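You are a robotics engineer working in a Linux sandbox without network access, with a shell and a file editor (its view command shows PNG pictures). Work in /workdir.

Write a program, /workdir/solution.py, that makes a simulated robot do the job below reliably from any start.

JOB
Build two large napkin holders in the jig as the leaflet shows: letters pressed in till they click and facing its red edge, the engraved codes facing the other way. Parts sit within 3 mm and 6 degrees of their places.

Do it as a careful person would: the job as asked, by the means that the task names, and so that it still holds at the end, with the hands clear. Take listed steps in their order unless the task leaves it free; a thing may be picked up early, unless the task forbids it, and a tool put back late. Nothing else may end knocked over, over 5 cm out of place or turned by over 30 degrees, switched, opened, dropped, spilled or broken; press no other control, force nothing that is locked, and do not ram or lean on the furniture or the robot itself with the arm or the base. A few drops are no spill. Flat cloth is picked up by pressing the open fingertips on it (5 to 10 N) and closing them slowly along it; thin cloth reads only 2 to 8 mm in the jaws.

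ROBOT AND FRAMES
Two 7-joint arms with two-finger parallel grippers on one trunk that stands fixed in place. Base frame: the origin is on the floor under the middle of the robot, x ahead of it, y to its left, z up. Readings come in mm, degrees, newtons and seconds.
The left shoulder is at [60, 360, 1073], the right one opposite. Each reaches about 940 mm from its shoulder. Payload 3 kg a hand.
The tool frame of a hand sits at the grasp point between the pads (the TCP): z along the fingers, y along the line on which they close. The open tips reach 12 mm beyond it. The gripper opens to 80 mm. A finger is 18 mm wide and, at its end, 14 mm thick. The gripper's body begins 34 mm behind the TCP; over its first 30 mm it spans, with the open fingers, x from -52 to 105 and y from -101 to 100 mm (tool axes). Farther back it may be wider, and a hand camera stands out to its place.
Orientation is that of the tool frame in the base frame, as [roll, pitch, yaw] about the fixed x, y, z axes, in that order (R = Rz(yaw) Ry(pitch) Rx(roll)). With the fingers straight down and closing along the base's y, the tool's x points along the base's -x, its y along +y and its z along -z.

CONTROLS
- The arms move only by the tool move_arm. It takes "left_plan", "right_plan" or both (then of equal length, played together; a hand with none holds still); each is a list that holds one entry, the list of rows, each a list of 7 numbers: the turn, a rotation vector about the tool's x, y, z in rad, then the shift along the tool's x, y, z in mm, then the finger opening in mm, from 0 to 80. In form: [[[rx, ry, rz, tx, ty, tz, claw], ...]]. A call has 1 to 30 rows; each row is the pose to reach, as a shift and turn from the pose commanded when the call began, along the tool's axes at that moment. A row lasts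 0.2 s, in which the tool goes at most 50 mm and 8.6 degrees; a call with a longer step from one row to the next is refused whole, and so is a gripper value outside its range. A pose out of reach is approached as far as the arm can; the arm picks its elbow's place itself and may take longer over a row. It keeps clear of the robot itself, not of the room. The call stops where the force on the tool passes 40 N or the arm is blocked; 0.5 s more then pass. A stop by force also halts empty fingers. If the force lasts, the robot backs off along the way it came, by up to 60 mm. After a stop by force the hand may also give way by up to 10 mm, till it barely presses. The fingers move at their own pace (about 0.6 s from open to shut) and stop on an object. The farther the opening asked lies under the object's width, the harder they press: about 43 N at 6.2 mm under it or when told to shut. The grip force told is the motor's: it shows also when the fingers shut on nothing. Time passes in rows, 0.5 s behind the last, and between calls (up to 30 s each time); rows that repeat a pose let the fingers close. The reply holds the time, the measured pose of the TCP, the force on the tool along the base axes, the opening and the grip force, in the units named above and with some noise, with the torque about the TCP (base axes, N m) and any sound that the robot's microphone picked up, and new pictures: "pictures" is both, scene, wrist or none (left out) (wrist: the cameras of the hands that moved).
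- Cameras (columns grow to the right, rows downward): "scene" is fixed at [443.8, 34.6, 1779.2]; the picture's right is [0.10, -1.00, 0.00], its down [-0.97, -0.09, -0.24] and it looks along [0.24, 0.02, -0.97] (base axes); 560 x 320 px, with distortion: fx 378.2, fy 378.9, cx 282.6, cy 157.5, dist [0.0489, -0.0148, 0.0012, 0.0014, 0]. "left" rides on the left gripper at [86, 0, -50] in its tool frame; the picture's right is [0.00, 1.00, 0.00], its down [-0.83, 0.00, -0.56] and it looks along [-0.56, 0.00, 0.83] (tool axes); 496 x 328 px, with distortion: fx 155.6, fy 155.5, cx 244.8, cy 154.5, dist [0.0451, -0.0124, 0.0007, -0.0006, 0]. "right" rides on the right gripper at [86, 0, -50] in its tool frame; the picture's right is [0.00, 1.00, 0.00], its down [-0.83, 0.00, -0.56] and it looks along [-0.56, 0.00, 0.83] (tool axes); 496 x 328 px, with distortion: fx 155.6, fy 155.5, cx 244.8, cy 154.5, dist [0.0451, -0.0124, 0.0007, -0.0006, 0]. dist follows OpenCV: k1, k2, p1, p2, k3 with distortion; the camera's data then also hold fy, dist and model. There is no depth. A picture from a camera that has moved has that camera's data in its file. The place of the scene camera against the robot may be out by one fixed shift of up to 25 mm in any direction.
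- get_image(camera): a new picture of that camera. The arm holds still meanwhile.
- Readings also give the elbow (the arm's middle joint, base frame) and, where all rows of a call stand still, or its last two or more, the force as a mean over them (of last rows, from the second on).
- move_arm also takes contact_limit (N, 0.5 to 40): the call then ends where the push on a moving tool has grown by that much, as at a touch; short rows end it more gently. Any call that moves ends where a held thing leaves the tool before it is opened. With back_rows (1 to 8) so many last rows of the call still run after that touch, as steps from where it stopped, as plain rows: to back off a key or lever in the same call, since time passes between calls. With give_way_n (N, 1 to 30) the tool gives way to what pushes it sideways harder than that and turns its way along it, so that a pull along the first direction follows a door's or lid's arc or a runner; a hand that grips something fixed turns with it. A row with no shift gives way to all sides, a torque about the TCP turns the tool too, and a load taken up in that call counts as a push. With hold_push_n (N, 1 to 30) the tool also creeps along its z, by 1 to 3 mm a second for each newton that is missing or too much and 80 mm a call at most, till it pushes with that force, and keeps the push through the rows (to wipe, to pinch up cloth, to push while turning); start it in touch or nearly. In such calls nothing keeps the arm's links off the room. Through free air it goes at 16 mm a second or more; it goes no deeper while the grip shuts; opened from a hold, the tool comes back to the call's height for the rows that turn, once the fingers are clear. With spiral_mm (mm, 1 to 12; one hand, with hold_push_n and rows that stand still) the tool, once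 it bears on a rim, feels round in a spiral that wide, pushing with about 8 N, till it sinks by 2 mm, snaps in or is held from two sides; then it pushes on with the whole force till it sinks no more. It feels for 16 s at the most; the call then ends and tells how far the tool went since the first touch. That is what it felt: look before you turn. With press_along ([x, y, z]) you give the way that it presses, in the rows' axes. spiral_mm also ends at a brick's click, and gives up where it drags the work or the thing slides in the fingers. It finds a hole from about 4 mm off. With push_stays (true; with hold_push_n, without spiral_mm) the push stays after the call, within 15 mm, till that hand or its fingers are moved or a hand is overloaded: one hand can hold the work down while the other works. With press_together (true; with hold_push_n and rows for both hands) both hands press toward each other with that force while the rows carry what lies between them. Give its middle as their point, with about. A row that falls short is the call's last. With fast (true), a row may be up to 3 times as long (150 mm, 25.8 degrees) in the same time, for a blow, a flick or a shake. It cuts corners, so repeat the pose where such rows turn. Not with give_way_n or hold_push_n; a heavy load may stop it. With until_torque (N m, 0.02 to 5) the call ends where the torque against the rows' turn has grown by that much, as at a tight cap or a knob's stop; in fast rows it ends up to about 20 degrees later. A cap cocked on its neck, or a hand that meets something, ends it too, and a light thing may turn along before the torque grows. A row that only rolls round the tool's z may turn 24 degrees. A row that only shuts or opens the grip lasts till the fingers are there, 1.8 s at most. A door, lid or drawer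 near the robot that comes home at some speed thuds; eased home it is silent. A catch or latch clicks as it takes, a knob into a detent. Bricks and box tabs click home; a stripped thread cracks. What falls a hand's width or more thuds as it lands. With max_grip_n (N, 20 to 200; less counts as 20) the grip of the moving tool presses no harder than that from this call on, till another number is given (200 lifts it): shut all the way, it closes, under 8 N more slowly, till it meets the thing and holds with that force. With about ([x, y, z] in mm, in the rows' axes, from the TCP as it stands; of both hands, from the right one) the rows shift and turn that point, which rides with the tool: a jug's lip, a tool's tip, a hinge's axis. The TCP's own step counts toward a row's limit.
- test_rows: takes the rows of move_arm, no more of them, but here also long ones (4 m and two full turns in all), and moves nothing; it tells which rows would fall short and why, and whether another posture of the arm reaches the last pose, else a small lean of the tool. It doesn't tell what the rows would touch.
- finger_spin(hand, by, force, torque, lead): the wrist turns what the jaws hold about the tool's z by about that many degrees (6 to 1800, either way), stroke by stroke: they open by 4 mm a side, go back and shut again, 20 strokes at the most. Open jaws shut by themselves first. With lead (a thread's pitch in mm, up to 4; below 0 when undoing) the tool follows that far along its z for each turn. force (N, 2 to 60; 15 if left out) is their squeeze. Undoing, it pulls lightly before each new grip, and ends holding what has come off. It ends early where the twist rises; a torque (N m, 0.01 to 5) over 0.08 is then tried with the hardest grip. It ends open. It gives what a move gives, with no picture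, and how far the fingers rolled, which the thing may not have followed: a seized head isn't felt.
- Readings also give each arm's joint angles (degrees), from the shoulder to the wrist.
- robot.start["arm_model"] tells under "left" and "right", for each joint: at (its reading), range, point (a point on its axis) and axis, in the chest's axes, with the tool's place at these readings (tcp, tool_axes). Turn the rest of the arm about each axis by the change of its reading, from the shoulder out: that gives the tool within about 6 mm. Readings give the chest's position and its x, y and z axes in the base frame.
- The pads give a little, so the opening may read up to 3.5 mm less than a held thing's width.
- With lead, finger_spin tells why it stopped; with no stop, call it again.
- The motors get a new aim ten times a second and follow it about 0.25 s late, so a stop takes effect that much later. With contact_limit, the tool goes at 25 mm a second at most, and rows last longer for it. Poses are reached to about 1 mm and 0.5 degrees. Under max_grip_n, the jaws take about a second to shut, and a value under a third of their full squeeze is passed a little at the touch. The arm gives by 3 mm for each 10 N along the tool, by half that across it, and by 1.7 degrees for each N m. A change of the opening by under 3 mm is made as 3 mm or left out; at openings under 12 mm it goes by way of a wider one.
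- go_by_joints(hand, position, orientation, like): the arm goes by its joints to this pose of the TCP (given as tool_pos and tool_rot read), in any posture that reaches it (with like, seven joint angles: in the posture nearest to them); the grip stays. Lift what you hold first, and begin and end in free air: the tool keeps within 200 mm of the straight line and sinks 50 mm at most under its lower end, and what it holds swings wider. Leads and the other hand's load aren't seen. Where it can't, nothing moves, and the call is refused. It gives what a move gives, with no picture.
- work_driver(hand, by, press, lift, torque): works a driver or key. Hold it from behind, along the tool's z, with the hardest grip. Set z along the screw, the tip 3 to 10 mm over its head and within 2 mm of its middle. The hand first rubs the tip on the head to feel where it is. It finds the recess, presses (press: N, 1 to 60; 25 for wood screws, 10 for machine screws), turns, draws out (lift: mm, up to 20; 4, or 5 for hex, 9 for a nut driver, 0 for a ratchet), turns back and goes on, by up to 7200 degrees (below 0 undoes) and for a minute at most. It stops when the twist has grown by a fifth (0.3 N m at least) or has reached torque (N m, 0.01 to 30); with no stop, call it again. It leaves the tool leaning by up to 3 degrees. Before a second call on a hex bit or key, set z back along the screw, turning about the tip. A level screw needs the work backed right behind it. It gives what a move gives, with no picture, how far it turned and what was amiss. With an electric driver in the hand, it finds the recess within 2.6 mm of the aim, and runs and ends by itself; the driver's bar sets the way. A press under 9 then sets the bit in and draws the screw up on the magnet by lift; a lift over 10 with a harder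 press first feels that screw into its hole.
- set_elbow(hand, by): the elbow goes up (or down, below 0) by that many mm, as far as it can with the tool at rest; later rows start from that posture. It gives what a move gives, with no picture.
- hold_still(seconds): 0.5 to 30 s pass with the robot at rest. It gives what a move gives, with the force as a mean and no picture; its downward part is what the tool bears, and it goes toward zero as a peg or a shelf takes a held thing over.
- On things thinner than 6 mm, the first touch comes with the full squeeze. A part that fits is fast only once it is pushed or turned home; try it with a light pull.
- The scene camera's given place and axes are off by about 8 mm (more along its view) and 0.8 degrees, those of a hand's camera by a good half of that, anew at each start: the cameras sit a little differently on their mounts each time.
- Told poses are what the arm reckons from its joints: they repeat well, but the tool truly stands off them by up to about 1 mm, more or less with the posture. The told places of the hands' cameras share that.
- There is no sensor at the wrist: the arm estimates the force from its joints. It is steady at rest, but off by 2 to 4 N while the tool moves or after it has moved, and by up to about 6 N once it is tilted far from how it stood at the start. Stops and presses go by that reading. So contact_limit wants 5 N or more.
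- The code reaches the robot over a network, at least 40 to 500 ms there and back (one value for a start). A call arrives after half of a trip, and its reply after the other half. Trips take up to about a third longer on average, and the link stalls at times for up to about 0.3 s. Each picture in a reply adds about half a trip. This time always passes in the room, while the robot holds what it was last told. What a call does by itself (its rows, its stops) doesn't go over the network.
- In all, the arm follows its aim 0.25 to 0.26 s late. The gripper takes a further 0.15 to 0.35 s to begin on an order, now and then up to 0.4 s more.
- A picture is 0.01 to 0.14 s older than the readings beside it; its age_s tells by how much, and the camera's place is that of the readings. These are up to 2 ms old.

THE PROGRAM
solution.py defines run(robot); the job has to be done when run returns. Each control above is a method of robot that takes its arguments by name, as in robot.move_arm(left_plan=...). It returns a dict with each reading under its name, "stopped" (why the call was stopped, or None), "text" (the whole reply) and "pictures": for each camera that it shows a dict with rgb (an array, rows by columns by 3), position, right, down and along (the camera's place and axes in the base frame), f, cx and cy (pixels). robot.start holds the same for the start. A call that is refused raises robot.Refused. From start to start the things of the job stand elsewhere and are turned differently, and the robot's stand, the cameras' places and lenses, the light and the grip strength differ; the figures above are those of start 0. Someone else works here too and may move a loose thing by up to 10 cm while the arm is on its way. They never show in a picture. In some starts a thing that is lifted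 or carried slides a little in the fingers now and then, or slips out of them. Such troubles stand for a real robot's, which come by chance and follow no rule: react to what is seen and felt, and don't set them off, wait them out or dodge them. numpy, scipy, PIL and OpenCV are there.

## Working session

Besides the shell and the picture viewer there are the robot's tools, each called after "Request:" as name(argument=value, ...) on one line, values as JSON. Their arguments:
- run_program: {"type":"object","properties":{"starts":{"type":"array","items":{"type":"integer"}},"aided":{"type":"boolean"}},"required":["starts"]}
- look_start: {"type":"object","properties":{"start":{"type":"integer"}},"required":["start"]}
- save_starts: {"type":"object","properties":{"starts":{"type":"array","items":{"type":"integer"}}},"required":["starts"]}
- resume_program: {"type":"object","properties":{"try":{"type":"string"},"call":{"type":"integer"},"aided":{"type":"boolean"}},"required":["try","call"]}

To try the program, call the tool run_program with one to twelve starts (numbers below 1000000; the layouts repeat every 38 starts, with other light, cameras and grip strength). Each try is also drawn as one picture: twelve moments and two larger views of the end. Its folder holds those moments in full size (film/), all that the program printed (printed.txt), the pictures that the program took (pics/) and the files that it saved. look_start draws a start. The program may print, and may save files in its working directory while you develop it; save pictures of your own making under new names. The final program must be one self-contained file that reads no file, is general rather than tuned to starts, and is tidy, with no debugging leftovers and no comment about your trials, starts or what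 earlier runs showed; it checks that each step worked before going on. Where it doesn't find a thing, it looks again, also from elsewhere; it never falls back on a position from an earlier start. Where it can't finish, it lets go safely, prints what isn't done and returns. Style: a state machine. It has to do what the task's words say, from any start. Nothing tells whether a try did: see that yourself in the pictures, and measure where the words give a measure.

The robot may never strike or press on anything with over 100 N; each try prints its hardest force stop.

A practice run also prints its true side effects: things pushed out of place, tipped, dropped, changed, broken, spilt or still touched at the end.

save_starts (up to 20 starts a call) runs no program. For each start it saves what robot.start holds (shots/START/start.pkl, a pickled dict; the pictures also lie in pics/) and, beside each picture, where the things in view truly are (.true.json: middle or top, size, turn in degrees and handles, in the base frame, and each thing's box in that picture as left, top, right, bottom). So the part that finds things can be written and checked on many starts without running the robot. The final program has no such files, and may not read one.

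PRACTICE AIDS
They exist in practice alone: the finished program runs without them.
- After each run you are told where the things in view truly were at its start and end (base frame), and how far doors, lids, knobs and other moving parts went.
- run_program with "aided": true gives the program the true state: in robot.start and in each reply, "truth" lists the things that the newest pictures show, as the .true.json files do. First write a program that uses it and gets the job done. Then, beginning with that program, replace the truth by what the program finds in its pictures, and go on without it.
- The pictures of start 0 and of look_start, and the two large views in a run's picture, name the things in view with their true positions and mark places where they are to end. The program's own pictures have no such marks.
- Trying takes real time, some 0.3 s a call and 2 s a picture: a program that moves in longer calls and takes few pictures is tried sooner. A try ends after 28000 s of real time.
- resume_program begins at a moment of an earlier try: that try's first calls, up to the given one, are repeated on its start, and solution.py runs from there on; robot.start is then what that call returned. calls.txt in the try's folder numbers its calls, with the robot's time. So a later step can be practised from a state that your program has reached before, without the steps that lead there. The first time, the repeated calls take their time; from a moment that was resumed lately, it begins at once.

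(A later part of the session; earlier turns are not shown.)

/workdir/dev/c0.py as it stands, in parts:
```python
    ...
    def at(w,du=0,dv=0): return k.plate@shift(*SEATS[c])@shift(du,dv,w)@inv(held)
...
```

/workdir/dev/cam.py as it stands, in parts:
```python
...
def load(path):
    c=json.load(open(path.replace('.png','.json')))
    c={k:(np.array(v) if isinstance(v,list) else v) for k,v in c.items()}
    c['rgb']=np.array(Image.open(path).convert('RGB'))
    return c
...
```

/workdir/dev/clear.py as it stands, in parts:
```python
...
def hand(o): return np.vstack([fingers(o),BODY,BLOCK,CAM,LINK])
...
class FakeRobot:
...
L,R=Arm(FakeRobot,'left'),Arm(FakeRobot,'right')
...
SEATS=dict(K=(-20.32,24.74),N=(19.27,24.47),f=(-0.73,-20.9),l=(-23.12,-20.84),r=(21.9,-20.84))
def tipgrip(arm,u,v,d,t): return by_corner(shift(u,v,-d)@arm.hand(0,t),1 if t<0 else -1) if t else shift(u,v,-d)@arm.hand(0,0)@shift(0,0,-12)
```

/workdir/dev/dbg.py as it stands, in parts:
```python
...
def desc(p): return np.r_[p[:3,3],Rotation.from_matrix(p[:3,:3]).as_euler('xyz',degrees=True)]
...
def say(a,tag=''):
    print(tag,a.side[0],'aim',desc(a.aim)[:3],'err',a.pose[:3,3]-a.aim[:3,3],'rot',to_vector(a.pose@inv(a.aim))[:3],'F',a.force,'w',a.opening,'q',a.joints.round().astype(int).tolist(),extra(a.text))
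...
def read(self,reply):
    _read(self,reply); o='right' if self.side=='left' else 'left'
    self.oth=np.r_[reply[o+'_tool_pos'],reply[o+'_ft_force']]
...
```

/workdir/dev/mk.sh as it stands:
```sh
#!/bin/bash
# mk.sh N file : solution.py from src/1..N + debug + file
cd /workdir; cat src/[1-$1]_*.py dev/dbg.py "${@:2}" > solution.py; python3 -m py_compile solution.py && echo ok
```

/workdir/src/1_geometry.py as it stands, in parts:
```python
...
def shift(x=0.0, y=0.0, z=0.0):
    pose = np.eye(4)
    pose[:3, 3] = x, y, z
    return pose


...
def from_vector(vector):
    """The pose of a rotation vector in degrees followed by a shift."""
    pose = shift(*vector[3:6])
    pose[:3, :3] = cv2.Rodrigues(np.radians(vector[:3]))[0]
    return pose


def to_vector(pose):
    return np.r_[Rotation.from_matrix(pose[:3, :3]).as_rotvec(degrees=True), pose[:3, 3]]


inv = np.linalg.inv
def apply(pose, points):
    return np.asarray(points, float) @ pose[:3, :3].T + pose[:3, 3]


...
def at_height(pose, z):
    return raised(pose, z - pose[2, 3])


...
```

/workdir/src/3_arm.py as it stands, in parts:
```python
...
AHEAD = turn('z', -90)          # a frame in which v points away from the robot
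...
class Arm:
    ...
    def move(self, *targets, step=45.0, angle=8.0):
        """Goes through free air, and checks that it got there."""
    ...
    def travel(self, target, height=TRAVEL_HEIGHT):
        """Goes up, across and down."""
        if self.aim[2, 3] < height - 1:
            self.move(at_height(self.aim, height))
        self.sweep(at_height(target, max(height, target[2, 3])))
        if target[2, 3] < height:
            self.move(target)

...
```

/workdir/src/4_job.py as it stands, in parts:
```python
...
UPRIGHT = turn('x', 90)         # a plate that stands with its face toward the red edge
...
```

```bash
cd /workdir; cat src/3_arm.py src/4_job.py
```

```text
# ---------------------------------------------------------------- the arms

class Failed(Exception):
    """A step did not work."""


AHEAD = turn('z', -90)          # a frame in which v points away from the robot
TRAVEL_HEIGHT = 905.0
LONGEST_STRETCH = 715.0


def by_corner(pose, side):
    """The tool's pose that puts a corner of the fingertips, toward the camera (1) or away from it (-1), at `pose`."""
    return pose @ shift(-9 * side, 0, -12)


def line(start, end, step=45.0, angle=8.0):
    """Evenly spaced poses after `start`, up to `end`."""
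    distance, degrees = gap(start, end)
    count = max(1, int(np.ceil(max(distance / step, degrees / angle))))
    vector = to_vector(inv(start) @ end)
    return [start @ from_vector(vector * k / count) for k in range(1, count + 1)]


class Arm:
    """One arm. `aim` is the pose last commanded and `pose` the one last measured."""

    def __init__(self, robot, side):
        self.robot, self.side = robot, side
        self.sign = 1 if side == 'left' else -1
        self.shoulder = np.add(robot.start['chest position'], robot.start['arm_model'][side]['point'][0])
        self.mount = np.eye(4)
        self.claw = 80.0
        self.read(robot.start)
        self.aim = self.pose

    def read(self, reply):
        self.pose = shift(*reply[f'{self.side}_tool_pos']) @ turn('xyz', reply[f'{self.side}_tool_rot'])
        self.force = np.array(reply[f'{self.side}_ft_force'])
        self.opening = reply[f'{self.side}_gripper_width']
        self.joints = np.array(reply[f'{self.side}_joint angles'])
        self.stopped, self.text = reply['stopped'], reply['text']

    def hand(self, yaw=0.0, tilt=0.0, lean=0.0):
        """An orientation in a frame with w up. At zero the fingers point down and close along u,
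        with the camera toward v. Yaw turns the camera outward, lean tips the fingers inward and
        tilt tips them toward v."""
        return turn('zyx', (self.sign * yaw, -self.sign * lean, tilt)) @ turn('xz', (180, 90))

    def attitude(self, pose):
        """How far the fingers are swung from straight down, as a rotation vector, and the yaw."""
        axis = np.cross((0, 0, -1), pose[:3, 2])
        swing = axis / (np.linalg.norm(axis) + 1e-12) * np.degrees(np.arccos(np.clip(-pose[2, 2], -1, 1)))
        yaw = self.sign * heading(inv(from_vector(np.r_[swing, 0, 0, 0])) @ pose)
        return np.r_[swing, (yaw + 55) % 360 - 55]

    def stretch(self, pose):
        """The distance from the shoulder to the wrist at this pose."""
        to_wrist = apply(inv(pose), self.shoulder) + (0, 0, 207)
        return np.hypot(to_wrist[2], np.hypot(*to_wrist[:2]) - 88)

    def least_tilt(self, pose_at, start=0.0, limit=LONGEST_STRETCH - 10):
        """The smallest tilt from `start` on at which the arm reaches `pose_at(tilt)`."""
        for tilt in np.arange(start, 70):
            if self.stretch(pose_at(tilt)) <= limit:
                return tilt
        raise Failed(f'the {self.side} arm cannot reach that far')

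    def rows(self, poses, claws):
        vectors = [to_vector(inv(self.aim) @ pose) for pose in poses]
        return [[[float(x) for x in (*np.radians(v[:3]), *v[3:], claw)] for v, claw in zip(vectors, claws)]]

    def play(self, poses, claws=None, **options):
        """Goes through the poses. False if something stopped the arm on the way."""
        claws = [self.claw] * len(poses) if claws is None else claws
        for k in range(0, len(poses), 20):
            part = poses[k:k + 20]
            self.read(self.robot.move_arm(**{f'{self.side}_plan': self.rows(part, claws[k:k + 20])}, **options))
            self.claw = claws[k:k + 20][-1]
            if self.stopped:
                passed = [p for a, b in zip([self.aim] + part, part) for p in line(a, b, 0.2, 0.2)]
                self.aim = min(passed, key=lambda p: sum(gap(p, self.pose)))
                return False
            self.aim = part[-1]
        return True

    def move(self, *targets, step=45.0, angle=8.0):
        """Goes through free air, and checks that it got there."""
        poses = [p for a, b in zip((self.aim,) + targets, targets) for p in line(a, b, step, angle)]
        arrived = self.play(poses + poses[-1:])
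        distance, degrees = gap(self.aim, self.pose)
        if distance > 2.5 or degrees > 1.5:
            self.aim, arrived = self.pose, False
        if not arrived:
            raise Failed(f'the {self.side} arm did not get to its pose ({self.stopped or "out of reach"})')

    def sweep(self, target):
        """Goes straight to the target and turns the way round that the wrist allows."""
        a, b = (np.r_[self.attitude(pose), pose[:3, 3]] for pose in (self.aim, target))
        count = int(max(np.linalg.norm((b - a)[:3]) + abs(b[3] - a[3]), np.linalg.norm((b - a)[4:]) / 5.5) / 8) + 1
        steps = [a + (b - a) * k / count for k in range(1, count)]
        self.move(*[from_vector(np.r_[x[:3], x[4:]]) @ AHEAD @ self.hand(x[3]) for x in steps], target)

    def travel(self, target, height=TRAVEL_HEIGHT):
        """Goes up, across and down."""
        if self.aim[2, 3] < height - 1:
            self.move(at_height(self.aim, height))
        self.sweep(at_height(target, max(height, target[2, 3])))
        if target[2, 3] < height:
            self.move(target)

    def park(self):
        self.travel(shift(430, self.sign * 370, 1000) @ AHEAD @ self.hand(45))

    def feel(self, target, limit=6.0, step=2.0):
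        """Goes toward the target till it touches. True if it did."""
        return not self.play(line(self.aim, target, step, 2.0), contact_limit=limit)

    def settle(self, target):
        """Comes to rest at the target in a fading wobble, which frees the joints of their friction."""
        wobble = [target @ shift(*(2.0 * (1 - k / 12) * np.array([np.cos(2.1 * k), np.sin(2.1 * k), (-1) ** k]))) for k in range(12)]
        self.move(*wobble, target)

    def grip(self, opening, force=200):
        """Opens or shuts the fingers and gives the opening that they came to."""
        self.play([self.aim] * 3, [opening] * 3, max_grip_n=force)
        return self.opening

    def over(self, place, distance=130.0, yaw=0.0, tilt=20.0, lean=0.0):
        """A pose from which the camera sees the place beside the fingers."""
        def pose_at(t):
            return place @ self.hand(yaw, t, lean) @ shift(0.33 * distance - 86, 0, 50 - 0.95 * distance)

        return pose_at(self.least_tilt(pose_at, tilt, LONGEST_STRETCH - 20))

    def look(self):
        picture = self.robot.get_image(camera=self.side)['pictures'][self.side]
        return View(picture, self.mount, self.pose, self.opening)


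# ---------------------------------------------------------------- the job

UPRIGHT = turn('x', 90)         # a plate that stands with its face toward the red edge


class Kit:
    """The parts and the pocket on one side, with the arm on that side and the other as its helper."""

    def __init__(self, arm, helper, jig):
        self.arm, self.helper, self.jig = arm, helper, jig
        self.out = -arm.sign
        self.pocket = self.place(POCKET_U, 0, 0)

    def place(self, outward, v, w):
        return self.jig @ shift(self.out * outward, v, w)

    def calibrate(self):
        arm = self.arm
        letters = {LETTER_K: self.place(141, -129.5, 12.3), LETTER_N: self.place(69, -129.5, 12.3)}
        sightings = []
        for outward, distance, *angles in CALIBRATION_VIEWS:
            arm.travel(arm.over(self.place(outward, -129.5, 12.3), distance, *angles), 0 if sightings else TRAVEL_HEIGHT)
            view = arm.look()
            for shape, place in letters.items():
                fit = Fit(shape, [view], view.search(shape, place, 20)[0][1], (0.7, 0.7, 10, 10, 10, 5))
                if fit.share > 0.6:
                    sightings.append((shape, view, fit))
        arm.mount, scatter = calibrate(sightings)
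        print('mount', to_vector(arm.mount), scatter, len(sightings))

    def measure_pocket(self):
        arm = self.arm
        views = []
        for distance, *angles in ((150, 0, 30), (130, 90, 10, -10)):
            arm.travel(arm.over(self.pocket @ shift(0, -10), distance, *angles), 860)
            views.append(arm.look())
        top = views[0].search(FENCES, raised(self.pocket, FENCE_HEIGHT), 15, (-2, 0, 2))[0][1]
        fit = Fit(FENCES, views, top, LYING[:5] + (3,))
        self.pocket = raised(levelled(fit.pose), -FENCE_HEIGHT)
        self.jig = self.pocket @ shift(-self.out * POCKET_U)
        print('pocket', desc(self.pocket), fit.share)

    def find(self, shape, place, distance=150.0, height=TRAVEL_HEIGHT, spread=LYING, **angles):
        arm = self.arm
        arm.travel(arm.over(place, distance, **angles), height)
        view = arm.look()
        score, pose = view.search(shape, place, 25, (-10, -5, 0, 5, 10))[0]
        fit = Fit(shape, [view], pose, spread)
        print('find', desc(fit.pose), round(score, 2), round(fit.share, 2), fit.holes)
        return fit.pose

    def lay_foot(self):
        arm = self.arm
        foot = levelled(self.find(FOOT, self.place(315, -200.5, 14.6), 170, yaw=180, tilt=0))
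        arm.grip(0)
        start, end = (by_corner(foot @ shift(0, v, -6) @ arm.hand(180, 10), 1) for v in (34, 22))
        arm.travel(start, 0)
        arm.move(end, step=3)
        say(arm, 'nudged')
        arm.move(raised(start, 25))
        arm.grip(80)
        foot = levelled(self.find(FOOT, foot @ shift(0, -8), 170, 0, yaw=180, tilt=0))
        grasp = by_corner(foot @ shift(self.out * 10, -7, -6) @ arm.hand(90, 3, 20), 1)
        arm.travel(grasp)
        say(arm, 'at foot')
        arm.grip(0)
        say(arm, 'shut')
        held = inv(arm.pose) @ foot @ shift(0, -7)
        arm.move(shift(-15, 0, 30) @ arm.aim)
        fit = Fit(FOOT, [arm.look()], arm.pose @ held, FREE, 10)
        print('held', desc(inv(arm.pose @ held) @ fit.pose), fit.share)
        held = inv(arm.pose) @ fit.pose

        def pose_at(tilt):
            return self.pocket @ shift(0, -29.3) @ turn('x', tilt) @ shift(0, 29, FOOT_THICKNESS) @ inv(held)

        tilt = arm.least_tilt(pose_at, 1)
        arm.travel(raised(pose_at(tilt), 25))
        fit = Fit(FOOT, [arm.look()], arm.pose @ held, FREE, 10)
        print('held', tilt, desc(inv(arm.pose @ held) @ fit.pose), fit.share)
        held = inv(arm.pose) @ fit.pose
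        arm.settle(raised(pose_at(tilt), 10))
        arm.feel(raised(pose_at(tilt), -4))
        say(arm, 'down')
        print('left to go', desc(inv(self.pocket) @ arm.pose @ inv(pose_at(tilt)) @ self.pocket))
        arm.play([raised(arm.pose, 0.5)])
        arm.grip(62)
        arm.move(raised(arm.aim, 30))
        arm.grip(80)
        self.foot = self.find(FOOT, raised(self.pocket, FOOT_THICKNESS), 140, 0, FREE, tilt=25)
        print('foot in pocket', desc(inv(self.pocket) @ self.foot))

    def stand_drilled(self):
        """The helper lifts its drilled plate by a tab and hands it to this kit's arm."""
        arm, giver = self.arm, self.helper
        other = self.other
        plate = levelled(other.find(DRILLED, other.place(315, 22.5, 51.3) @ shift(0, 0), 140, tilt=25))
        tab = plate @ shift(other.out * SLOT_U, SHOULDER - 1.5, -9)

        def pose_at(tilt):
            return tab @ giver.hand(0, tilt) @ shift(-9, 0, -12)

        tilt = giver.least_tilt(pose_at, 0)
        giver.grip(40)
        giver.travel(pose_at(tilt), 880)
        say(giver, f'tab {tilt}')
        giver.grip(0)
        say(giver, 'shut')
        held = inv(giver.pose) @ plate
        giver.move(raised(giver.aim, 20))
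        fit = fit_drilled(giver.look(), giver.pose @ held)
        print('held', desc(inv(giver.pose @ held) @ fit.pose), fit.share, fit.holes)
        held = inv(giver.pose) @ fit.pose
        meeting = shift(600, 0, 940) @ AHEAD @ UPRIGHT
        giver.travel(meeting @ inv(held), 920)
        fit = fit_drilled(giver.look(), giver.pose @ held)
        print('held', desc(inv(giver.pose @ held) @ fit.pose), fit.share, fit.holes)
        say(giver, 'meeting')
        plate = fit.pose
        grasp = plate @ shift(self.out * 48, PLATE_TOP - 12, -THICKNESS / 2) @ inv(UPRIGHT) @ arm.hand(90, 0, 35)
        arm.grip(30)
        arm.travel(grasp @ shift(0, 0, -50))
        arm.look()
        arm.move(grasp)
        giver.look()
        arm.grip(0)
        say(arm, 'taken'); say(giver)
        giver.grip(40)
        giver.move(giver.aim @ shift(0, 0, -70))
        held = inv(arm.pose) @ plate
        fit = fit_drilled(giver.look(), arm.pose @ held)
        print('held', desc(inv(arm.pose @ held) @ fit.pose), fit.share, fit.holes)
        self.insert(DRILLED, held, -SLOT_V)

    def insert(self, shape, held, v):
        arm, helper = self.arm, self.helper
        helper.park(); helper.grip(80)
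        seat = levelled(self.foot) @ shift(0, v - THICKNESS / 2, -SHOULDER) @ UPRIGHT
        arm.travel(raised(seat, 22) @ inv(held), 1010)
        say(arm, 'hover')
        arm.look()
        helper.travel(helper.over(seat @ inv(UPRIGHT) @ shift(-self.out * 20, 0, -10), 200, 0, 60, 15))
        view = helper.look()
        plate, foot = fit_drilled(view, arm.pose @ held), Fit(FOOT, [view], self.foot, LYING, 6)
        print('plate', desc(inv(arm.pose @ held) @ plate.pose), plate.share, plate.holes, 'foot', desc(inv(self.foot) @ foot.pose), foot.share)
        error = to_vector(inv(arm.pose @ held) @ self.foot @ inv(foot.pose) @ plate.pose)
        held = held @ from_vector(error * (0, 0, 1, 1, 1, 0))
        arm.settle(raised(seat, 12) @ inv(held))
        F0 = arm.force
        for z in np.arange(10, -12, -1.5):
            arm.play([raised(seat, z) @ inv(held)] * 3)
            print('  ', z, desc(inv(seat) @ arm.pose @ held), arm.force - F0, extra(arm.text))
            if (arm.force - F0)[2] > 10:
                break
        helper.look()
        arm.move(raised(arm.pose, 0.2))
        arm.grip(20)
        arm.move(arm.aim @ shift(0, 0, -50))
        view = helper.look()
        plate, foot = fit_drilled(view, seat), Fit(FOOT, [view], self.foot, LYING, 6)
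        print('standing', desc(inv(foot.pose) @ plate.pose), plate.share, plate.holes, foot.share)
        helper.park(); arm.park(); arm.grip(80)


CALIBRATION_VIEWS = [(105, 200, 0, 20), (150, 110, 0, 20), (55, 110, 0, 20), (105, 120, 0, -5), (105, 130, 0, 45),
                     (105, 120, 45, 10), (105, 120, 90, 0, -15), (105, 120, 90, 0, 15), (105, 120, 135, 0),
                     (135, 110, 180, -10), (75, 110, 180, -10)]


def survey(arm):
    arm.travel(shift(560, 60 * arm.sign, 1000) @ AHEAD @ arm.hand(0, 25))
    view = arm.look()
    pose = view.search(RED_EDGE, shift(730, 0, 748) @ AHEAD, 200, (-6, -3, 0, 3, 6), 0.5)[0][1]
    return Fit(RED_EDGE, [view], pose, FLAT).pose @ shift(0, 46.4)
```

```bash
cd /workdir; cat dev/dbg.py dev/c0.py dev/e10.py dev/e9.py; cat dev/s36.py | cut -c1-400
```

```text
# ---- debug
import pickle, time
np.set_printoptions(precision=2,suppress=True,linewidth=200)
def desc(p): return np.r_[p[:3,3],Rotation.from_matrix(p[:3,:3]).as_euler('xyz',degrees=True)]
LOG=[]
_look=Arm.look
def look(self):
    reply = self.robot.get_image(camera=self.side)
    LOG.append(dict(side=self.side,cam=dict(reply['pictures'][self.side]),pose=self.pose,w=self.opening,mount=self.mount,truth=reply.get('truth')))
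    v=View(reply['pictures'][self.side], self.mount, self.pose, self.opening); v.idx=len(LOG)-1; v.truth=reply.get('truth')
    return v
Arm.look=look
def save(): pickle.dump(LOG,open('log.pkl','wb'))
def extra(text):
    return ' | '.join(l for l in text.split('\n') if l.strip() and not any(l.startswith(k) for k in ('time_s','left_','right_','chest','left joints','right joints')))
def say(a,tag=''):
    print(tag,a.side[0],'aim',desc(a.aim)[:3],'err',a.pose[:3,3]-a.aim[:3,3],'rot',to_vector(a.pose@inv(a.aim))[:3],'F',a.force,'w',a.opening,'q',a.joints.round().astype(int).tolist(),extra(a.text))
_move=Arm.move
def move(self,*t,**k):
    try: return _move(self,*t,**k)
    except Failed:
        print('MOVE FAILED target',desc(t[-1]),'at',desc(self.pose),'q',self.joints,extra(self.text)); raise
Arm.move=move
_read=Arm.read
def read(self,reply):
    _read(self,reply); o='right' if self.side=='left' else 'left'
    self.oth=np.r_[reply[o+'_tool_pos'],reply[o+'_ft_force']]
Arm.read=read
def run(robot):
    try: main(robot)
    finally: save()
def setup(robot):
    arms=L,R=Arm(robot,'left'),Arm(robot,'right')
    kits=[Kit(a,b,np.array(s[1])) for (a,b),s in zip(((L,R),(R,L)),STATE)]
    kits[0].other,kits[1].other=kits[1],kits[0]
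    for k,s in zip(kits,STATE):
        k.arm.mount,k.jig,k.pocket,k.foot=[np.array(m) for m in s[:4]]
        k.arm.claw=80.0 if k.arm.opening>78 else k.arm.opening
        k.plate=levelled(k.foot)@shift(0,-SLOT_V-THICKNESS/2,-SHOULDER)@UPRIGHT
    return kits
SEATS=dict(K=(-20.32,24.74),N=(19.27,24.47),f=(-0.73,-20.9),l=(-23.12,-20.84),r=(21.9,-20.84))
SHAPES=dict(K=LETTER_K,N=LETTER_N,f=DIGIT_5,l=DIGIT_8,r=DIGIT_8)
TRAY=dict(K=(141,-129.5),N=(69,-129.5),f=(157,-197.5),l=(105,-197.5),r=(53,-197.5))
def tipgrip(arm,u,v,d,t): return by_corner(shift(u,v,-d)@arm.hand(0,t),1 if t<0 else -1) if t else shift(u,v,-d)@arm.hand(0,0)@shift(0,0,-12)
def prepare(k,az=70,el=47):
    h=k.helper
    O=turn('z',-k.out*az)@turn('x',90-el)@turn('z',5*h.sign)@turn('xz',(180,90))
    k.clamp=lambda plate: levelled(plate@shift(-k.out*67,46.5,-THICKNESS/2)@inv(UPRIGHT))@O@shift(0,0,-12)
    k.standby=shift(0,k.out*120,90)@k.clamp(k.plate)
    h.travel(at_height(k.standby,980)@inv(O)@shift(0,-100)@h.hand(270),960); h.travel(k.standby,930)
    h.grip(24); say(h,'standby')
def hold(k):
    h=k.helper
    h.move(shift(-70,k.out*30,50)@k.clamp(k.plate)) if False else None
    pose=k.clamp(k.plate)
    h.move(shift(0,k.out*25,45)@pose,pose@shift(0,0,-20)); h.look(); h.move(pose); say(h,'around')
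    h.grip(0,25); say(h,'clamped'); h.look()
def unhold(k):
    h=k.helper; pose=h.aim
    h.grip(24); h.move(pose@shift(0,0,-20),shift(0,k.out*25,45)@pose,k.standby)
def exact(a,target):
    a.settle(target)
    for _ in range(3):
        e=a.pose[:3,3]-target[:3,3]
        if np.linalg.norm(e)<0.35: break
        a.play([shift(*-e*0.8)@a.aim]*3)
    return a.aim@inv(target)
def pick(k,c,spec,tray=None,force=200):
    a=k.arm; u,v,d,t,opening=spec; g=tipgrip(a,u,v,d,t)
    place=k.place(*TRAY[tray or c],12.3)
    a.grip(0)
    def lookfrom(p,dv,w):
        cam=(g@shift(86,0,-50))[:3,3]
        return p@shift(-cam[0],dv-cam[1],w-cam[2])@g
    P=[(32,62),(75,62)] if t<0 else [(0,125),(45,110)]
    a.travel(lookfrom(place,*P[0]),900)
    v0=a.look(); f0=Fit(SHAPES[c],[v0],v0.search(SHAPES[c],place,12,(-6,0,6),2.0)[0][1],FLAT)
    print('char',c,desc(inv(place)@f0.pose),f0.share)
    a.move(lookfrom(f0.pose,*P[1]))
    v1=a.look(); f1=Fit(SHAPES[c],[v1],f0.pose,FLAT); f=Fit(SHAPES[c],[v0,v1],f0.pose,LYING[:5]+(2,))
    print('char',desc(inv(place)@f1.pose),f1.share,desc(inv(place)@f.pose),f.share)
    char=levelled(f.pose)
    tg=tipgrip(a,0,0 if t<0 else -5,0,t)
    a.move(char@shift(0,0,3)@tg); a.feel(char@shift(0,0,-5)@tg,5,0.5); dz=(inv(char)@a.pose@inv(tg))[2,3]; print('touch',dz,a.force)
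    a.move(char@shift(0,0,6)@tg); a.grip(opening)
    char=levelled(Fit(SHAPES[c],[v0,v1],char,FLAT).pose)
    a.move(char@shift(0,0,8)@g); exact(a,raised(char,dz)@g); say(a,'at')
    a.grip(0,force); say(a,'shut'); held=inv(a.pose)@char; print('grip',desc(g@held),'depth',-(inv(raised(char,dz))@a.pose@inv(tipgrip(a,0,0,0,t)))[2,3])
    a.move(raised(a.aim,30)); a.look()
    return held
def sight(k,c,held):
    a=k.arm
    def at(w,du=0,dv=0): return k.plate@shift(*SEATS[c])@shift(du,dv,w)@inv(held)
    a.travel(shift(*at_height(at(70),900)[:3,3])@AHEAD@a.hand(0,92),900); a.move(at(60)); say(a,'front')
    v1=a.look(); f=fit_drilled(v1,k.plate); print('plate',desc(inv(k.plate)@f.pose),f.holes,f.share); k.plate=f.pose
    a.move(at(40))
    hold(k)
    v2=a.look(); f=fit_drilled(v2,k.plate); print('plate',desc(inv(k.plate)@f.pose),f.holes,f.share); k.plate=f.pose
    return at
def steps(k,c,held,at,ws,off,look=False):
    a=k.arm; F0=a.force
    for w in ws:
        a.play([off@at(w)]*3)
        now=desc(inv(fit_drilled(a.look(),k.plate).pose@shift(*SEATS[c]))@a.pose@held)[:3] if look else ''
        print('  ',w,desc(inv(k.plate@shift(*SEATS[c]))@a.pose@held)[:3],now,a.force-F0,a.opening,'|',a.oth,extra(a.text)[:60])
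        if a.stopped or 'snap' in a.text: break
def press(k,c,t):
    a=k.arm; a.grip(0); seat=k.plate@shift(*SEATS[c]); g=tipgrip(a,0,0,0,t); held=inv(g)
    at=lambda w: seat@shift(0,0,w)@g
    a.move(at(14)); steps(k,c,held,at,np.arange(10,-16,-2.0),np.eye(4))
    a.move(at(40))
def truth(v,name='digit'): return [(t['name'][-5:],t['centre'],t['yaw'],t['tilt']) for t in v.truth if (name in t['name']) and t['centre'][0]>590]
GR=dict(l=(0,7,5.3,-30,34),r=(0,7,5.3,-30,34),f=(0,-1,1.5,-33,34),K=(-4,-5,4,10,44),N=(0,-12,1.5,7,48))
def main(robot):
    k=setup(robot)[0]; a=k.arm
    prepare(k)
    c='l'
    held=pick(k,c,GR[c])
    at=sight(k,c,held)
    off=exact(a,at(12))
    steps(k,c,held,at,[11,9,8,7,6,5,4,3,2],off,True)
    for w in (6.5,7,7.5,8,8.5,9):
        for _ in range(3):
            k.plate=fit_drilled(a.look(),k.plate).pose
            now=(inv(k.plate@shift(*SEATS[c]))@a.pose@held)[2,3]
            if abs(now-w)<.15: break
            a.play([shift(now-w,0,0)@a.aim]*3)
        print('release at',now,a.force)
        a.grip(24); robot.hold_still(seconds=4); v=a.look(); print(truth(v))
        if a.grip(0)<10: break
        print('regrip',a.opening,truth(a.look()))
def run(robot):
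    try: main(robot)
    finally: save()
def main(robot):
    arms=L,R=Arm(robot,'left'),Arm(robot,'right')
    for a in arms: a.park(); a.grip(80)
    jig=survey(L)
    kits=Kit(L,R,jig),Kit(R,L,jig); kits[0].other,kits[1].other=kits[1],kits[0]
    for k in kits: k.calibrate(); k.measure_pocket(); k.lay_foot(); k.arm.park()
    for k in kits: k.stand_drilled()
    pickle.dump([(k.arm.mount,k.jig,k.pocket,k.foot) for k in kits],open('state.pkl','wb'))
STATE= [[[[0.999978, -0.005988, 0.002699, -2.752687], [0.005995, 0.999978, -0.002773, 4.60875], [-0.002683, 0.002789, 0.999993, -1.112186], [0.0, 0.0, 0.0, 1.0]], [[-0.003157, 0.999995, 0.0, 705.088425], [-0.999995, -0.003157, 0.0, -44.537391], [0.0, 0.0, 1.0, 748.131336], [0.0, 0.0, 0.0, 1.0]], [[-0.003157, 0.999995, 0.0, 705.388374], [-0.999995, -0.003157, 0.0, 50.462135], [0.0, 0.0, 1.0, 748.13
```

View /workdir/start0/pics/000_scene.png

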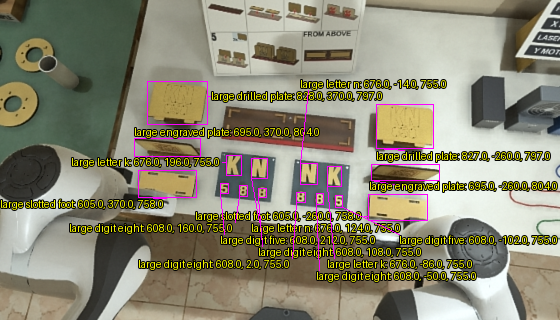

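```bash
cd /workdir; cat dev/lib.py dev/clear.py dev/kin.py; ls runs runs/026* v | head -80; cat runs/026*/printed.txt | tail -30; python3 -c "
import pickle
s=pickle.load(open('shots/0/start.pkl','rb'))
print(s.keys()); print(s['arm_model'])"
```

```text
import glob,pickle,json,sys
from PIL import Image, ImageDraw
for f in sorted(glob.glob('/workdir/src/[1-9]_*.py')): exec(compile(open(f).read(),f,'exec'))
np.set_printoptions(precision=2,suppress=True,linewidth=170)
def overlay(view,items,s=3,box_=None,gain=1.3):
    im=Image.fromarray(np.clip(view.rgb*255*gain*(0.75+.25*view.free[...,None]),0,255).astype(np.uint8)); im=im.resize((im.width*s,im.height*s),Image.BICUBIC); d=ImageDraw.Draw(im); allp=[]
    for shape,pose in items:
        for p in view.project(apply(pose,np.vstack([shape.points,shape.holes]))):
            x,y=(p+.5)*s; d.ellipse([x-1,y-1,x+.5,y+.5],fill=(0,255,255))
            if p[0]>-500: allp.append((x,y))
    if box_ is True and allp:
        a=np.array(allp); lo=np.maximum(a.min(0)-20*s,0); hi=np.minimum(a.max(0)+20*s,im.size); im=im.crop((*lo.astype(int),*hi.astype(int)))
    return np.array(im)
def show(rows,f='/workdir/v/a.png'):
    R=[]
    for r in rows:
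        H=max(i.shape[0] for i in r); R.append(np.hstack([np.pad(i,((0,H-i.shape[0]),(0,2),(0,0))) for i in r]))
    W=max(i.shape[1] for i in R); Image.fromarray(np.vstack([np.pad(i,((0,2),(0,W-i.shape[1]),(0,0))) for i in R])).save(f)
def desc(p): return np.r_[p[:3,3],Rotation.from_matrix(p[:3,:3]).as_euler('xyz',degrees=True)]
def loadlog(run):
    d=glob.glob(f'/workdir/runs/{run}*')[0]; return pickle.load(open(d+'/log.pkl','rb'))
def mkview(l,mount=None): return View(l['cam'],l['mount'] if mount is None else mount,l['pose'],l['w'])
def flat(view,plane,half,s,gain=1.4,step=10,pts=None):
    im,_=view.flatten(view.rgb,plane,half,s); im=Image.fromarray(np.clip(im*255*gain,0,255).astype(np.uint8)); d=ImageDraw.Draw(im); cx,cy=im.width//2,im.height//2
    if step:
        for u in range(-int(half[0])//step*step,int(half[0])+1,step):
            for v in range(-int(half[1])//step*step,int(half[1])+1,step):
                r=1.5 if u==0 or v==0 else .6; d.ellipse([cx+u*s-r,cy-v*s-r,cx+u*s+r,cy-v*s+r],fill=(0,255,255))
            if u%(2*step)==0: d.text((cx+u*s,2),str(u),fill=(255,255,0))
        for v in range(-int(half[1])//step*step,int(half[1])+1,step):
            if v%(2*step)==0: d.text((2,cy-v*s),str(v),fill=(255,255,0))
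    if pts is not None:
        for p in pts: d.ellipse([cx+p[0]*s-.8,cy-p[1]*s-.8,cx+p[0]*s+.8,cy-p[1]*s+.8],fill=(255,0,255))
    return np.array(im)
exec(open('/workdir/dev/lib.py').read())
from scipy.spatial import cKDTree, ConvexHull
def surf(corners,step=4.0):
    corners=np.array(corners,float); h=ConvexHull(corners); out=[]
    for s in h.simplices:
        a,b,c=corners[s]; n=int(max(np.linalg.norm(b-a),np.linalg.norm(c-a),np.linalg.norm(c-b))/step)+1
        i,j=np.mgrid[:n+1,:n+1]; m=i+j<=n; out.append(a+np.outer(i[m]/n,b-a)+np.outer(j[m]/n,c-a))
    p=np.vstack(out); _,k=np.unique(np.round(p/step*1.2),axis=0,return_index=True); return np.vstack([p[k],corners])
def bx(x,y,z): return [(a,b,c) for a in x for b in y for c in z]
def fingers(o):
    P=[]
    for s in (-1,1):
        P.append(surf(bx((-9,9),(s*o/2,s*(o/2+14)),(-9,12)),2))
        P.append(surf(bx((-9.5,9.5),(s*(o/2+7),s*(o/2+14)),(-9,))+bx((-12,12),(s*(o/2+12),s*(o/2+31)),(-36,)),3))
    return np.vstack(P)
BODY=surf(bx((-20,20),(-101,101),(-34,))+bx((-31,31),(-101,101),(-100,-107)))
BLOCK=surf(bx((-52,-29),(-17,17),(-44,-81)))
CAM=np.vstack([surf([(x,y,z) for x,z in ((94,-49),(111,-70),(94,-83),(77,-62)) for y in (-12,12)]),surf(bx((25,90),(-6,6),(-62,-78)))])
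LINK=surf([(43*np.cos(a),43*np.sin(a),z) for a in np.arange(16)*np.pi/8 for z in (-107,-260)],6)
PARTS=dict(body=BODY,block=BLOCK,cam=CAM,link=LINK)
def hand(o): return np.vstack([fingers(o),BODY,BLOCK,CAM,LINK])
def boxdist(p,lo,hi):
    d=np.maximum(np.array(lo)-p,p-np.array(hi)); return np.where((d<0).all(1),d.max(1),np.linalg.norm(np.maximum(d,0),axis=1)).min()
class FakeRobot:
    start=pickle.load(open('/workdir/shots/36/start.pkl','rb'))
L,R=Arm(FakeRobot,'left'),Arm(FakeRobot,'right')
LAYOUTS=[(505,-45),(505,-95),(505,105),(505,5),(555,-45),(555,-95),(555,105),(555,5),(555,55),(605,-45),(605,-95),(605,105),(605,5),(605,55),(655,-45),(655,5),(655,55)]
SEATS=dict(K=(-20.32,24.74),N=(19.27,24.47),f=(-0.73,-20.9),l=(-23.12,-20.84),r=(21.9,-20.84))
def tipgrip(arm,u,v,d,t): return by_corner(shift(u,v,-d)@arm.hand(0,t),1 if t<0 else -1) if t else shift(u,v,-d)@arm.hand(0,0)@shift(0,0,-12)
import numpy as np
from scipy.spatial.transform import Rotation as Rot
def wrist_dist(hand,p,R):
    S=np.array([60,360 if hand=='left' else -360,1073.]); z=R[:,2]; v=np.array(p)-207*z-S; a=v@z; b=np.sqrt(v@v-a*a)
    return np.hypot(a,b-88)
runs:
003_start4
004_start33
005_start36
006_start36
007_start36
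008_start36
009_start36
010_start36
011_start36
012_start36
013_start36
014_start36
015_start17
015_start36
016_start17
016_start36
016_start5
017_start36
018_start17
018_start36
019_start36
020_start36
021_start36
022_start36
023_start36
024_start36
025_start36
026_start36

runs/026_start36:
calls.txt
film
film.png
log.pkl
pics
printed.txt
solution.py

v:
a.png
b.png
m0.png
m1.png
m2.png
m3.png
touch -0.010572563451368922 [-0.9 -0.1  2.1]
at l aim [513.1   61.06 770.19] err [ 0.6  -0.46 -0.19] rot [-0.    0.1   0.07] F [-1.9 -0.3  1. ] w 34.0 q [48, 43, -20, 103, 30, 67, -171] 
shut l aim [513.1   61.06 770.19] err [ 0.2   0.14 -0.19] rot [-0.    0.1   0.07] F [-1.1  0.   1. ] w 17.8 q [48, 43, -20, 104, 30, 67, -171] 
grip [-0.22  0.81  0.2   0.1   0.   -0.07] depth 5.500729292832311
MOVE FAILED target [ 600.36   72.75  900.     -0.    -88.   -180.  ] at [599.5  72.9 901.1   1.  -88.1 179. ] q [ 106.3   98.2  -61.   127.9   57.4  -33.  -125.8] the left forearm leant on something, up to 37 N | hardest press of base, trunk or arm so far: 36 N | stops so far: 1 | stopped in row 17 (left hand): the arm was blocked (forearm on something outside); the commanded pose is now the measured one
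Traceback (most recent call last):
  File "solution.py", line 747, in run
    try: main(robot)
         ~~~~^^^^^^^
  File "solution.py", line 836, in main
    at=sight(k,c,held)
  File "solution.py", line 811, in sight
    a.travel(shift(*at_height(at(70),900)[:3,3])@AHEAD@a.hand(0,92),900); a.move(at(60)); say(a,'front')
    ~~~~~~~~^^^^^^^^^^^^^^^^^^^^^^^^^^^^^^^^^^^^^^^^^^^^^^^^^^^^^^^^^^^^
  File "solution.py", line 508, in travel
    self.sweep(at_height(target, max(height, target[2, 3])))
    ~~~~~~~~~~^^^^^^^^^^^^^^^^^^^^^^^^^^^^^^^^^^^^^^^^^^^^^^
  File "solution.py", line 502, in sweep
    self.move(*[from_vector(np.r_[x[:3], x[4:]]) @ AHEAD @ self.hand(x[3]) for x in steps], target)
    ~~~~~~~~~^^^^^^^^^^^^^^^^^^^^^^^^^^^^^^^^^^^^^^^^^^^^^^^^^^^^^^^^^^^^^^^^^^^^^^^^^^^^^^^^^^^^^^
  File "solution.py", line 736, in move
    try: return _move(self,*t,**k)
                ~~~~~^^^^^^^^^^^^^
  File "solution.py", line 495, in move
    raise Failed(f'the {self.side} arm did not get to its pose ({self.stopped or "out of reach"})')
<run_path>.Failed: the left arm did not get to its pose (stopped in row 17 (left hand): the arm was blocked (forearm on something outside); the commanded pose is now the measured one)
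dict_keys(['stopped', 'text', 'time_s', 'left_tool_pos', 'left_tool_rot', 'left_ft_force', 'left_ft_torque', 'left_gripper_width', 'left_gripper_force', 'left_joint angles', 'left_elbow', 'right_tool_pos', 'right_tool_rot', 'right_ft_force', 'right_ft_torque', 'right_gripper_width', 'right_gripper_force', 'right_joint angles', 'right_elbow', 'chest position', 'chest axes', 'pictures', 'arm_model'])
{'left': {'at': [-0.41, -16.53, 4.17, 135.02, 1.34, 61.47, 2.93], 'range': [[-164.0, 164.0], [-99.0, 99.0], [-164.0, 164.0], [6.0, 174.0], [-164.0, 164.0], [-33.0, 179.0], [-209.0, 119.0]], 'point': [[60.0, 360.0, 0.0], [60.0, 360.0, 0.0], [-29.9, 359.4, 302.9], [49.0, 353.9, 326.4], [425.2, 332.6, 215.4], [425.2, 332.6, 215.4], [513.1, 328.1, 108.4]], 'axis': [[0.0, 0.0, -1.0], [-0.0071, 1.0, 0.0], [0.2845, 0.002, -0.9587], [0.0627, 0.9978, 0.0207], [-0.8774, 0.0452, 0.4776], [0.0515, 0.9987, 0.0002], [-0.0001, -0.0002, 1.0]], 'slides': [False, False, False, False, False, False, False], 'tcp': [513.1, 328.1, 8.4], 'tool_axes': [[-1.0, 0.0004, -0.0001], [0.0004, 1.0, 0.0002], [0.0001, 0.0002, -1.0]]}, 'right': {'at': [13.36, -12.93, 7.39, 138.51, 2.05, 54.35, 19.38], 'range': [[-164.0, 164.0], [-99.0, 99.0], [-164.0, 164.0], [6.0, 174.0], [-164.0, 164.0], [-33.0, 179.0], [-209.0, 119.0]], 'point': [[60.0, -360.0, 0.0], [60.0, -360.0, 0.0], [-8.8, -376.3, 308.0], [66.3, -347.6, 326.3], [405.0, -225.4, 169.4], [405.0, -225.4, 169.4], [488.0, -196.2, 62.4]], 'axis': [[0.0, 0.0, 1.0], [-0.2311, 0.9729, 0.0], [-0.2177, -0.0517, 0.9746], [-0.3511, 0.9359, -0.0288], [0.7664, 0.2696, -0.5831], [-0.3316, 0.9434, 0.0003], [-0.0004, 0.0001, -1.0]], 'slides': [False, False, False, False, False, False, False], 'tcp': [487.9, -196.1, -37.6], 'tool_axes': [[-1.0, 0.0001, 0.0004], [0.0001, 1.0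, 0.0001], [-0.0004, 0.0001, -1.0]]}}
```

```bash
cd /workdir; cat > dev/ik.py <<'EOF'
exec(open('/workdir/dev/clear.py').read())
from scipy.optimize import least_squares
ST=FakeRobot.start
def fk(side,q,all_=False):
    m=ST['arm_model'][side]; T=shift(*ST['chest position']); pts=[]
    for p,ax,q0,qi in zip(m['point'],m['axis'],m['at'],q):
        pts.append(apply(T,p))
        T=T@shift(*p)@from_vector(np.r_[np.array(ax)*(qi-q0),0,0,0])@shift(*-np.array(p))
    E=shift(*m['tcp']); E[:3,:3]=Rotation.from_matrix(np.array(m['tool_axes']).T).as_matrix()
    return (T@E,np.array(pts)) if all_ else T@E
RNG=np.array(ST['arm_model']['left']['range'])
def ik(side,pose,q0,w=0.01):
    q0=np.array(q0,float)
    def r(q):
        v=to_vector(inv(pose)@fk(side,q)); return np.r_[v[:3]*3,v[3:],w*(q-q0)]
    s=least_squares(r,np.clip(q0,RNG[:,0]+1,RNG[:,1]-1),bounds=(RNG[:,0],RNG[:,1]))
    return s.x,np.linalg.norm(s.fun[:6])
EOF
cat > /tmp/a.py <<'EOF'
exec(open('/workdir/dev/ik.py').read())
print(desc(fk('left',[33,35,0,122,-136,43,-18])))
print(desc(fk('left',[48, 43, -20, 103, 30, 67, -171])))
for F,cy in ((505,-95),(505,105),(655,-45),(655,55),(555,5)):
    plate=shift(F+175.3,cy+95,804.4)@AHEAD@UPRIGHT
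    for c,g in dict(l=(0,7,5.3,-30),K=(-4,-5,4,10)).items():
        p=plate@shift(*SEATS[c],5.5)@tipgrip(L,*g)
        q,e=ik('left',p,[33,35,0,122,-136,43,-18]); print(F,cy,c,q.round(),round(e,1),fk('left',q,1)[1][[3,4]].round().tolist())
for t in (60,75,90):
  for pos in ((550,300,1030),(600,200,1000),(650,250,1030)):
    q,e=ik('left',shift(*pos)@AHEAD@L.hand(0,t),[33,35,0,122,-136,43,-18]); print(t,pos,q.round(),round(e,1))
    q,e=ik('left',shift(*pos)@AHEAD@L.hand(0,t),[0,0,0,122,0,0,-170]); print('     ',q.round(),round(e,1))
EOF
python3 /tmp/a.py; grep -n "q \[" runs/02[0-5]*/printed.txt | sed 's/aim.*q \[/q [/' | cut -c1-140 | head -40
```

```text
[599.37  73.64 790.39 179.92 -61.22  -0.17]
[513.52  54.86 772.51 179.67  29.68  -1.39]
505 -95 l [  32.   44.    1.  104. -128.   36.  -29.] 0.0 [[296.0, 212.0, 1243.0], [524.0, 65.0, 959.0]]
505 -95 K [  43.   50.   -4.  111. -139.   83.  -11.] 0.0 [[278.0, 162.0, 1214.0], [446.0, 40.0, 880.0]]
505 105 l [  19.   36.   -4.  120. -159.   36.   -7.] 0.0 [[299.0, 284.0, 1282.0], [530.0, 234.0, 968.0]]
505 105 K [  33.   44.  -12.  129. -155.   89.    4.] 0.0 [[302.0, 226.0, 1247.0], [446.0, 218.0, 881.0]]
655 -45 l [  21.   61.   -0.   74. -124.   21.  -43.] 0.0 [[356.0, 250.0, 1156.0], [668.0, 133.0, 948.0]]
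655 -45 K [  32.   62.   -7.   85. -148.   68.  -12.] 0.0 [[334.0, 200.0, 1151.0], [597.0, 92.0, 880.0]]
655 55 l [  16.   56.   -3.   80. -144.   19.  -26.] 0.0 [[358.0, 281.0, 1181.0], [676.0, 211.0, 961.0]]
655 55 K [  27.   57.  -11.   95. -156.   70.   -3.] 0.0 [[342.0, 231.0, 1176.0], [596.0, 179.0, 882.0]]
555 5 l [  24.   44.   -3.  103. -142.   30.  -21.] 0.0 [[317.0, 250.0, 1242.0], [577.0, 154.0, 964.0]]
555 5 K [  36.   49.   -8.  113. -149.   81.   -4.] 0.0 [[305.0, 199.0, 1217.0], [496.0, 131.0, 881.0]]
60 (550, 300, 1030) [  19.  -13.  -14.  145. -155.   14.  -25.] 0.0
      [ -57.  -15.   66.  163.    0.  -33. -164.] 9.6
60 (600, 200, 1000) [  25.    1.   -9.  135. -137.   20.  -33.] 0.0
      [  94.   33.  -75.  150.    1.  -33. -143.] 1.6
60 (650, 250, 1030) [  21.    4.  -13.  125. -145.   11.  -30.] 0.0
      [  54.   14.  -37.  143.   19.  -33. -180.] 0.1
75 (550, 300, 1030) [  28.  -16.  -21.  154. -164.   35.  -16.] 0.0
      [ -68.  -34.   80.  163.    0.  -33. -145.] 48.5
75 (600, 200, 1000) [  27.    1.   -7.  142. -150.   41.  -19.] 0.0
      [ 103.   64.  -82.  150.    0.  -33. -113.] 28.9
75 (650, 250, 1030) [  22.    2.  -10.  134. -159.   33.  -15.] 0.0
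      [  89.   44.  -78.  144.    0.  -33. -135.] 34.0
90 (550, 300, 1030) [ -60.  -40.   78.  158. -164.   50.   29.] 1.0
      [-69. -99. 101. 163.  10. -33. -84.] 61.1
90 (600, 200, 1000) [  29.    4.   -5.  147. -154.   63.  -12.] 0.0
      [108.  99. -78. 150.  13. -33. -88.] 30.6
90 (650, 250, 1030) [  24.    4.  -10.  140. -163.   56.   -9.] 0.0
      [ 96.  99. -85. 143.   6. -33. -85.] 45.6
runs/020_start36/printed.txt:2:view r q [17, 28, 23, 126, -143, 41, -20] 
runs/020_start36/printed.txt:3:MOVE FAILED target [ 681.21  -14.6   960.    180.     48.   -109.95] at [ 671.1  -12.9  958.6 -168.4   46.3  
runs/021_start36/printed.txt:2:view r q [16, 28, 24, 126, -144, 41, -21] 
runs/021_start36/printed.txt:3:upright r q [-3, 18, 33, 116, -13, 50, -53] 
runs/021_start36/printed.txt:4:above r q [-22, 53, 54, 112, 13, 4, -75] 
runs/021_start36/printed.txt:5:touch r q [-22, 54, 54, 111, 12, 4, -76] stopped in row 8 (right hand): the force on the tool changed by as m
runs/021_start36/printed.txt:7:press 3 r q [-22, 54, 54, 111, 12, 3, -76] 
runs/021_start36/printed.txt:8:press 6 r q [-22, 54, 54, 111, 12, 3, -76] 
runs/021_start36/printed.txt:9:press 8 r q [-22, 54, 54, 111, 12, 3, -76] 
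runs/021_start36/printed.txt:10:MOVE FAILED target [515.61  61.06 840.55 180.    28.    -0.18] at [515.1  60.9 873.9 179.2  27.9  -1. ] q [ 
runs/022_start36/printed.txt:2:view r q [91, 52, -65, 128, -42, -30, -83] 
runs/022_start36/printed.txt:3:standby r q [12, 22, 3, 115, 75, 38, -116] 
runs/022_start36/printed.txt:6:at l q [48, 42, -20, 105, 31, 64, -170] 
runs/022_start36/printed.txt:7:shut l q [48, 42, -20, 105, 31, 64, -170] 
runs/022_start36/printed.txt:8:front l q [92, 76, -54, 129, 17, -33, -114] 
runs/022_start36/printed.txt:10:press r q [18, 36, 10, 104, 83, 27, -120] 
runs/023_start36/printed.txt:2:view r q [91, 52, -65, 128, -42, -30, -83] 
runs/023_start36/printed.txt:3:standby r q [12, 22, 3, 114, 75, 38, -116] 
runs/023_start36/printed.txt:6:at l q [6, 44, 25, 106, -5, 59, -148] 
runs/023_start36/printed.txt:7:shut l q [6, 44, 25, 106, -5, 59, -148] 
runs/023_start36/printed.txt:9:front l q [33, 35, 0, 122, -136, 43, -18] 
runs/023_start36/printed.txt:11:press r q [18, 36, 10, 103, 83, 27, -119] 
runs/023_start36/printed.txt:28:at l q [4, 50, 34, 99, -12, 62, -140] 
runs/023_start36/printed.txt:29:shut l q [4, 50, 34, 99, -12, 62, -140] 
runs/023_start36/printed.txt:31:front l q [29, 38, 8, 118, -132, 46, -24] 
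runs/023_start36/printed.txt:33:press r q [17, 36, 12, 103, 82, 26, -119] 
runs/023_start36/printed.txt:50:at l q [-11, 45, 37, 111, -17, 59, -144] 
runs/023_start36/printed.txt:51:shut l q [-11, 45, 37, 111, -17, 59, -144] 
runs/023_start36/printed.txt:53:front l q [17, 37, 18, 122, -136, 51, -26] 
runs/023_start36/printed.txt:55:press r q [16, 37, 13, 103, 81, 25, -119] 
runs/023_start36/printed.txt:65:MOVE FAILED target [ 652.51   51.13  783.18 -179.77  -61.3    -0.42] at [ 650.9   50.9  784.7 -179.8  -61.7 
runs/024_start36/printed.txt:2:view r q [91, 52, -65, 128, -42, -30, -83] 
runs/024_start36/printed.txt:3:standby r q [12, 22, 3, 115, 75, 38, -116] 
runs/024_start36/printed.txt:6:at l q [6, 44, 26, 106, -5, 59, -148] 
runs/024_start36/printed.txt:7:shut l q [6, 44, 26, 106, -5, 59, -148] 
runs/024_start36/printed.txt:9:front l q [32, 35, 0, 122, -136, 43, -18] 
runs/024_start36/printed.txt:11:press r q [18, 36, 10, 103, 83, 27, -119] 
runs/025_start36/printed.txt:1: l q [30, 41, -1, 110, -136, 37, -22] stopped in row 3 (left hand): the held thing left the tool; the command
runs/025_start36/printed.txt:2: r q [19, 37, 10, 103, 83, 27, -119] stopped in row 3 (left hand): the held thing left the tool; the commande
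```

```bash
cd /workdir; python3 - <<'EOF'
s=open('src/3_arm.py').read()
s=s.replace('''    def park(self):
''','''    def swing(self, target, posture):
        """Goes by the joints, high above the table, into the posture nearest to the given one."""
        angles = Rotation.from_matrix(target[:3, :3]).as_euler('xyz', degrees=True)
        self.read(self.robot.go_by_joints(hand=self.side, position=target[:3, 3].tolist(), orientation=angles.tolist(), like=list(posture)))
        self.aim = target

    def reach_ahead(self):
        self.travel(shift(560, self.sign * 270, 1030) @ AHEAD @ self.hand(0))
        self.swing(shift(600, self.sign * 230, 1030) @ AHEAD @ self.hand(0, 70), (20, 0, 0, 135, -135, 35, -25))

    def reach_down(self):
        self.travel(shift(600, self.sign * 230, 1030) @ AHEAD @ self.hand(0, 70))
        self.swing(shift(560, self.sign * 270, 1030) @ AHEAD @ self.hand(0), (0, 0, 10, 120, 0, 60, -165))

    def park(self):
''')
open('src/3_arm.py','w').write(s)
s=open('dev/c0.py').read()
s=s.replace("a.travel(shift(*at_height(at(70),900)[:3,3])@AHEAD@a.hand(0,92),900); a.move(at(60)); say(a,'front')",
"a.reach_ahead(); say(a,'ahead'); a.travel(at_height(at(70),900),900); a.move(at(60)); say(a,'front')")
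open('dev/c0.py','w').write(s)
EOF
dev/mk.sh 4 dev/s36.py dev/c0.py dev/e10.py
```

```text
ok
```

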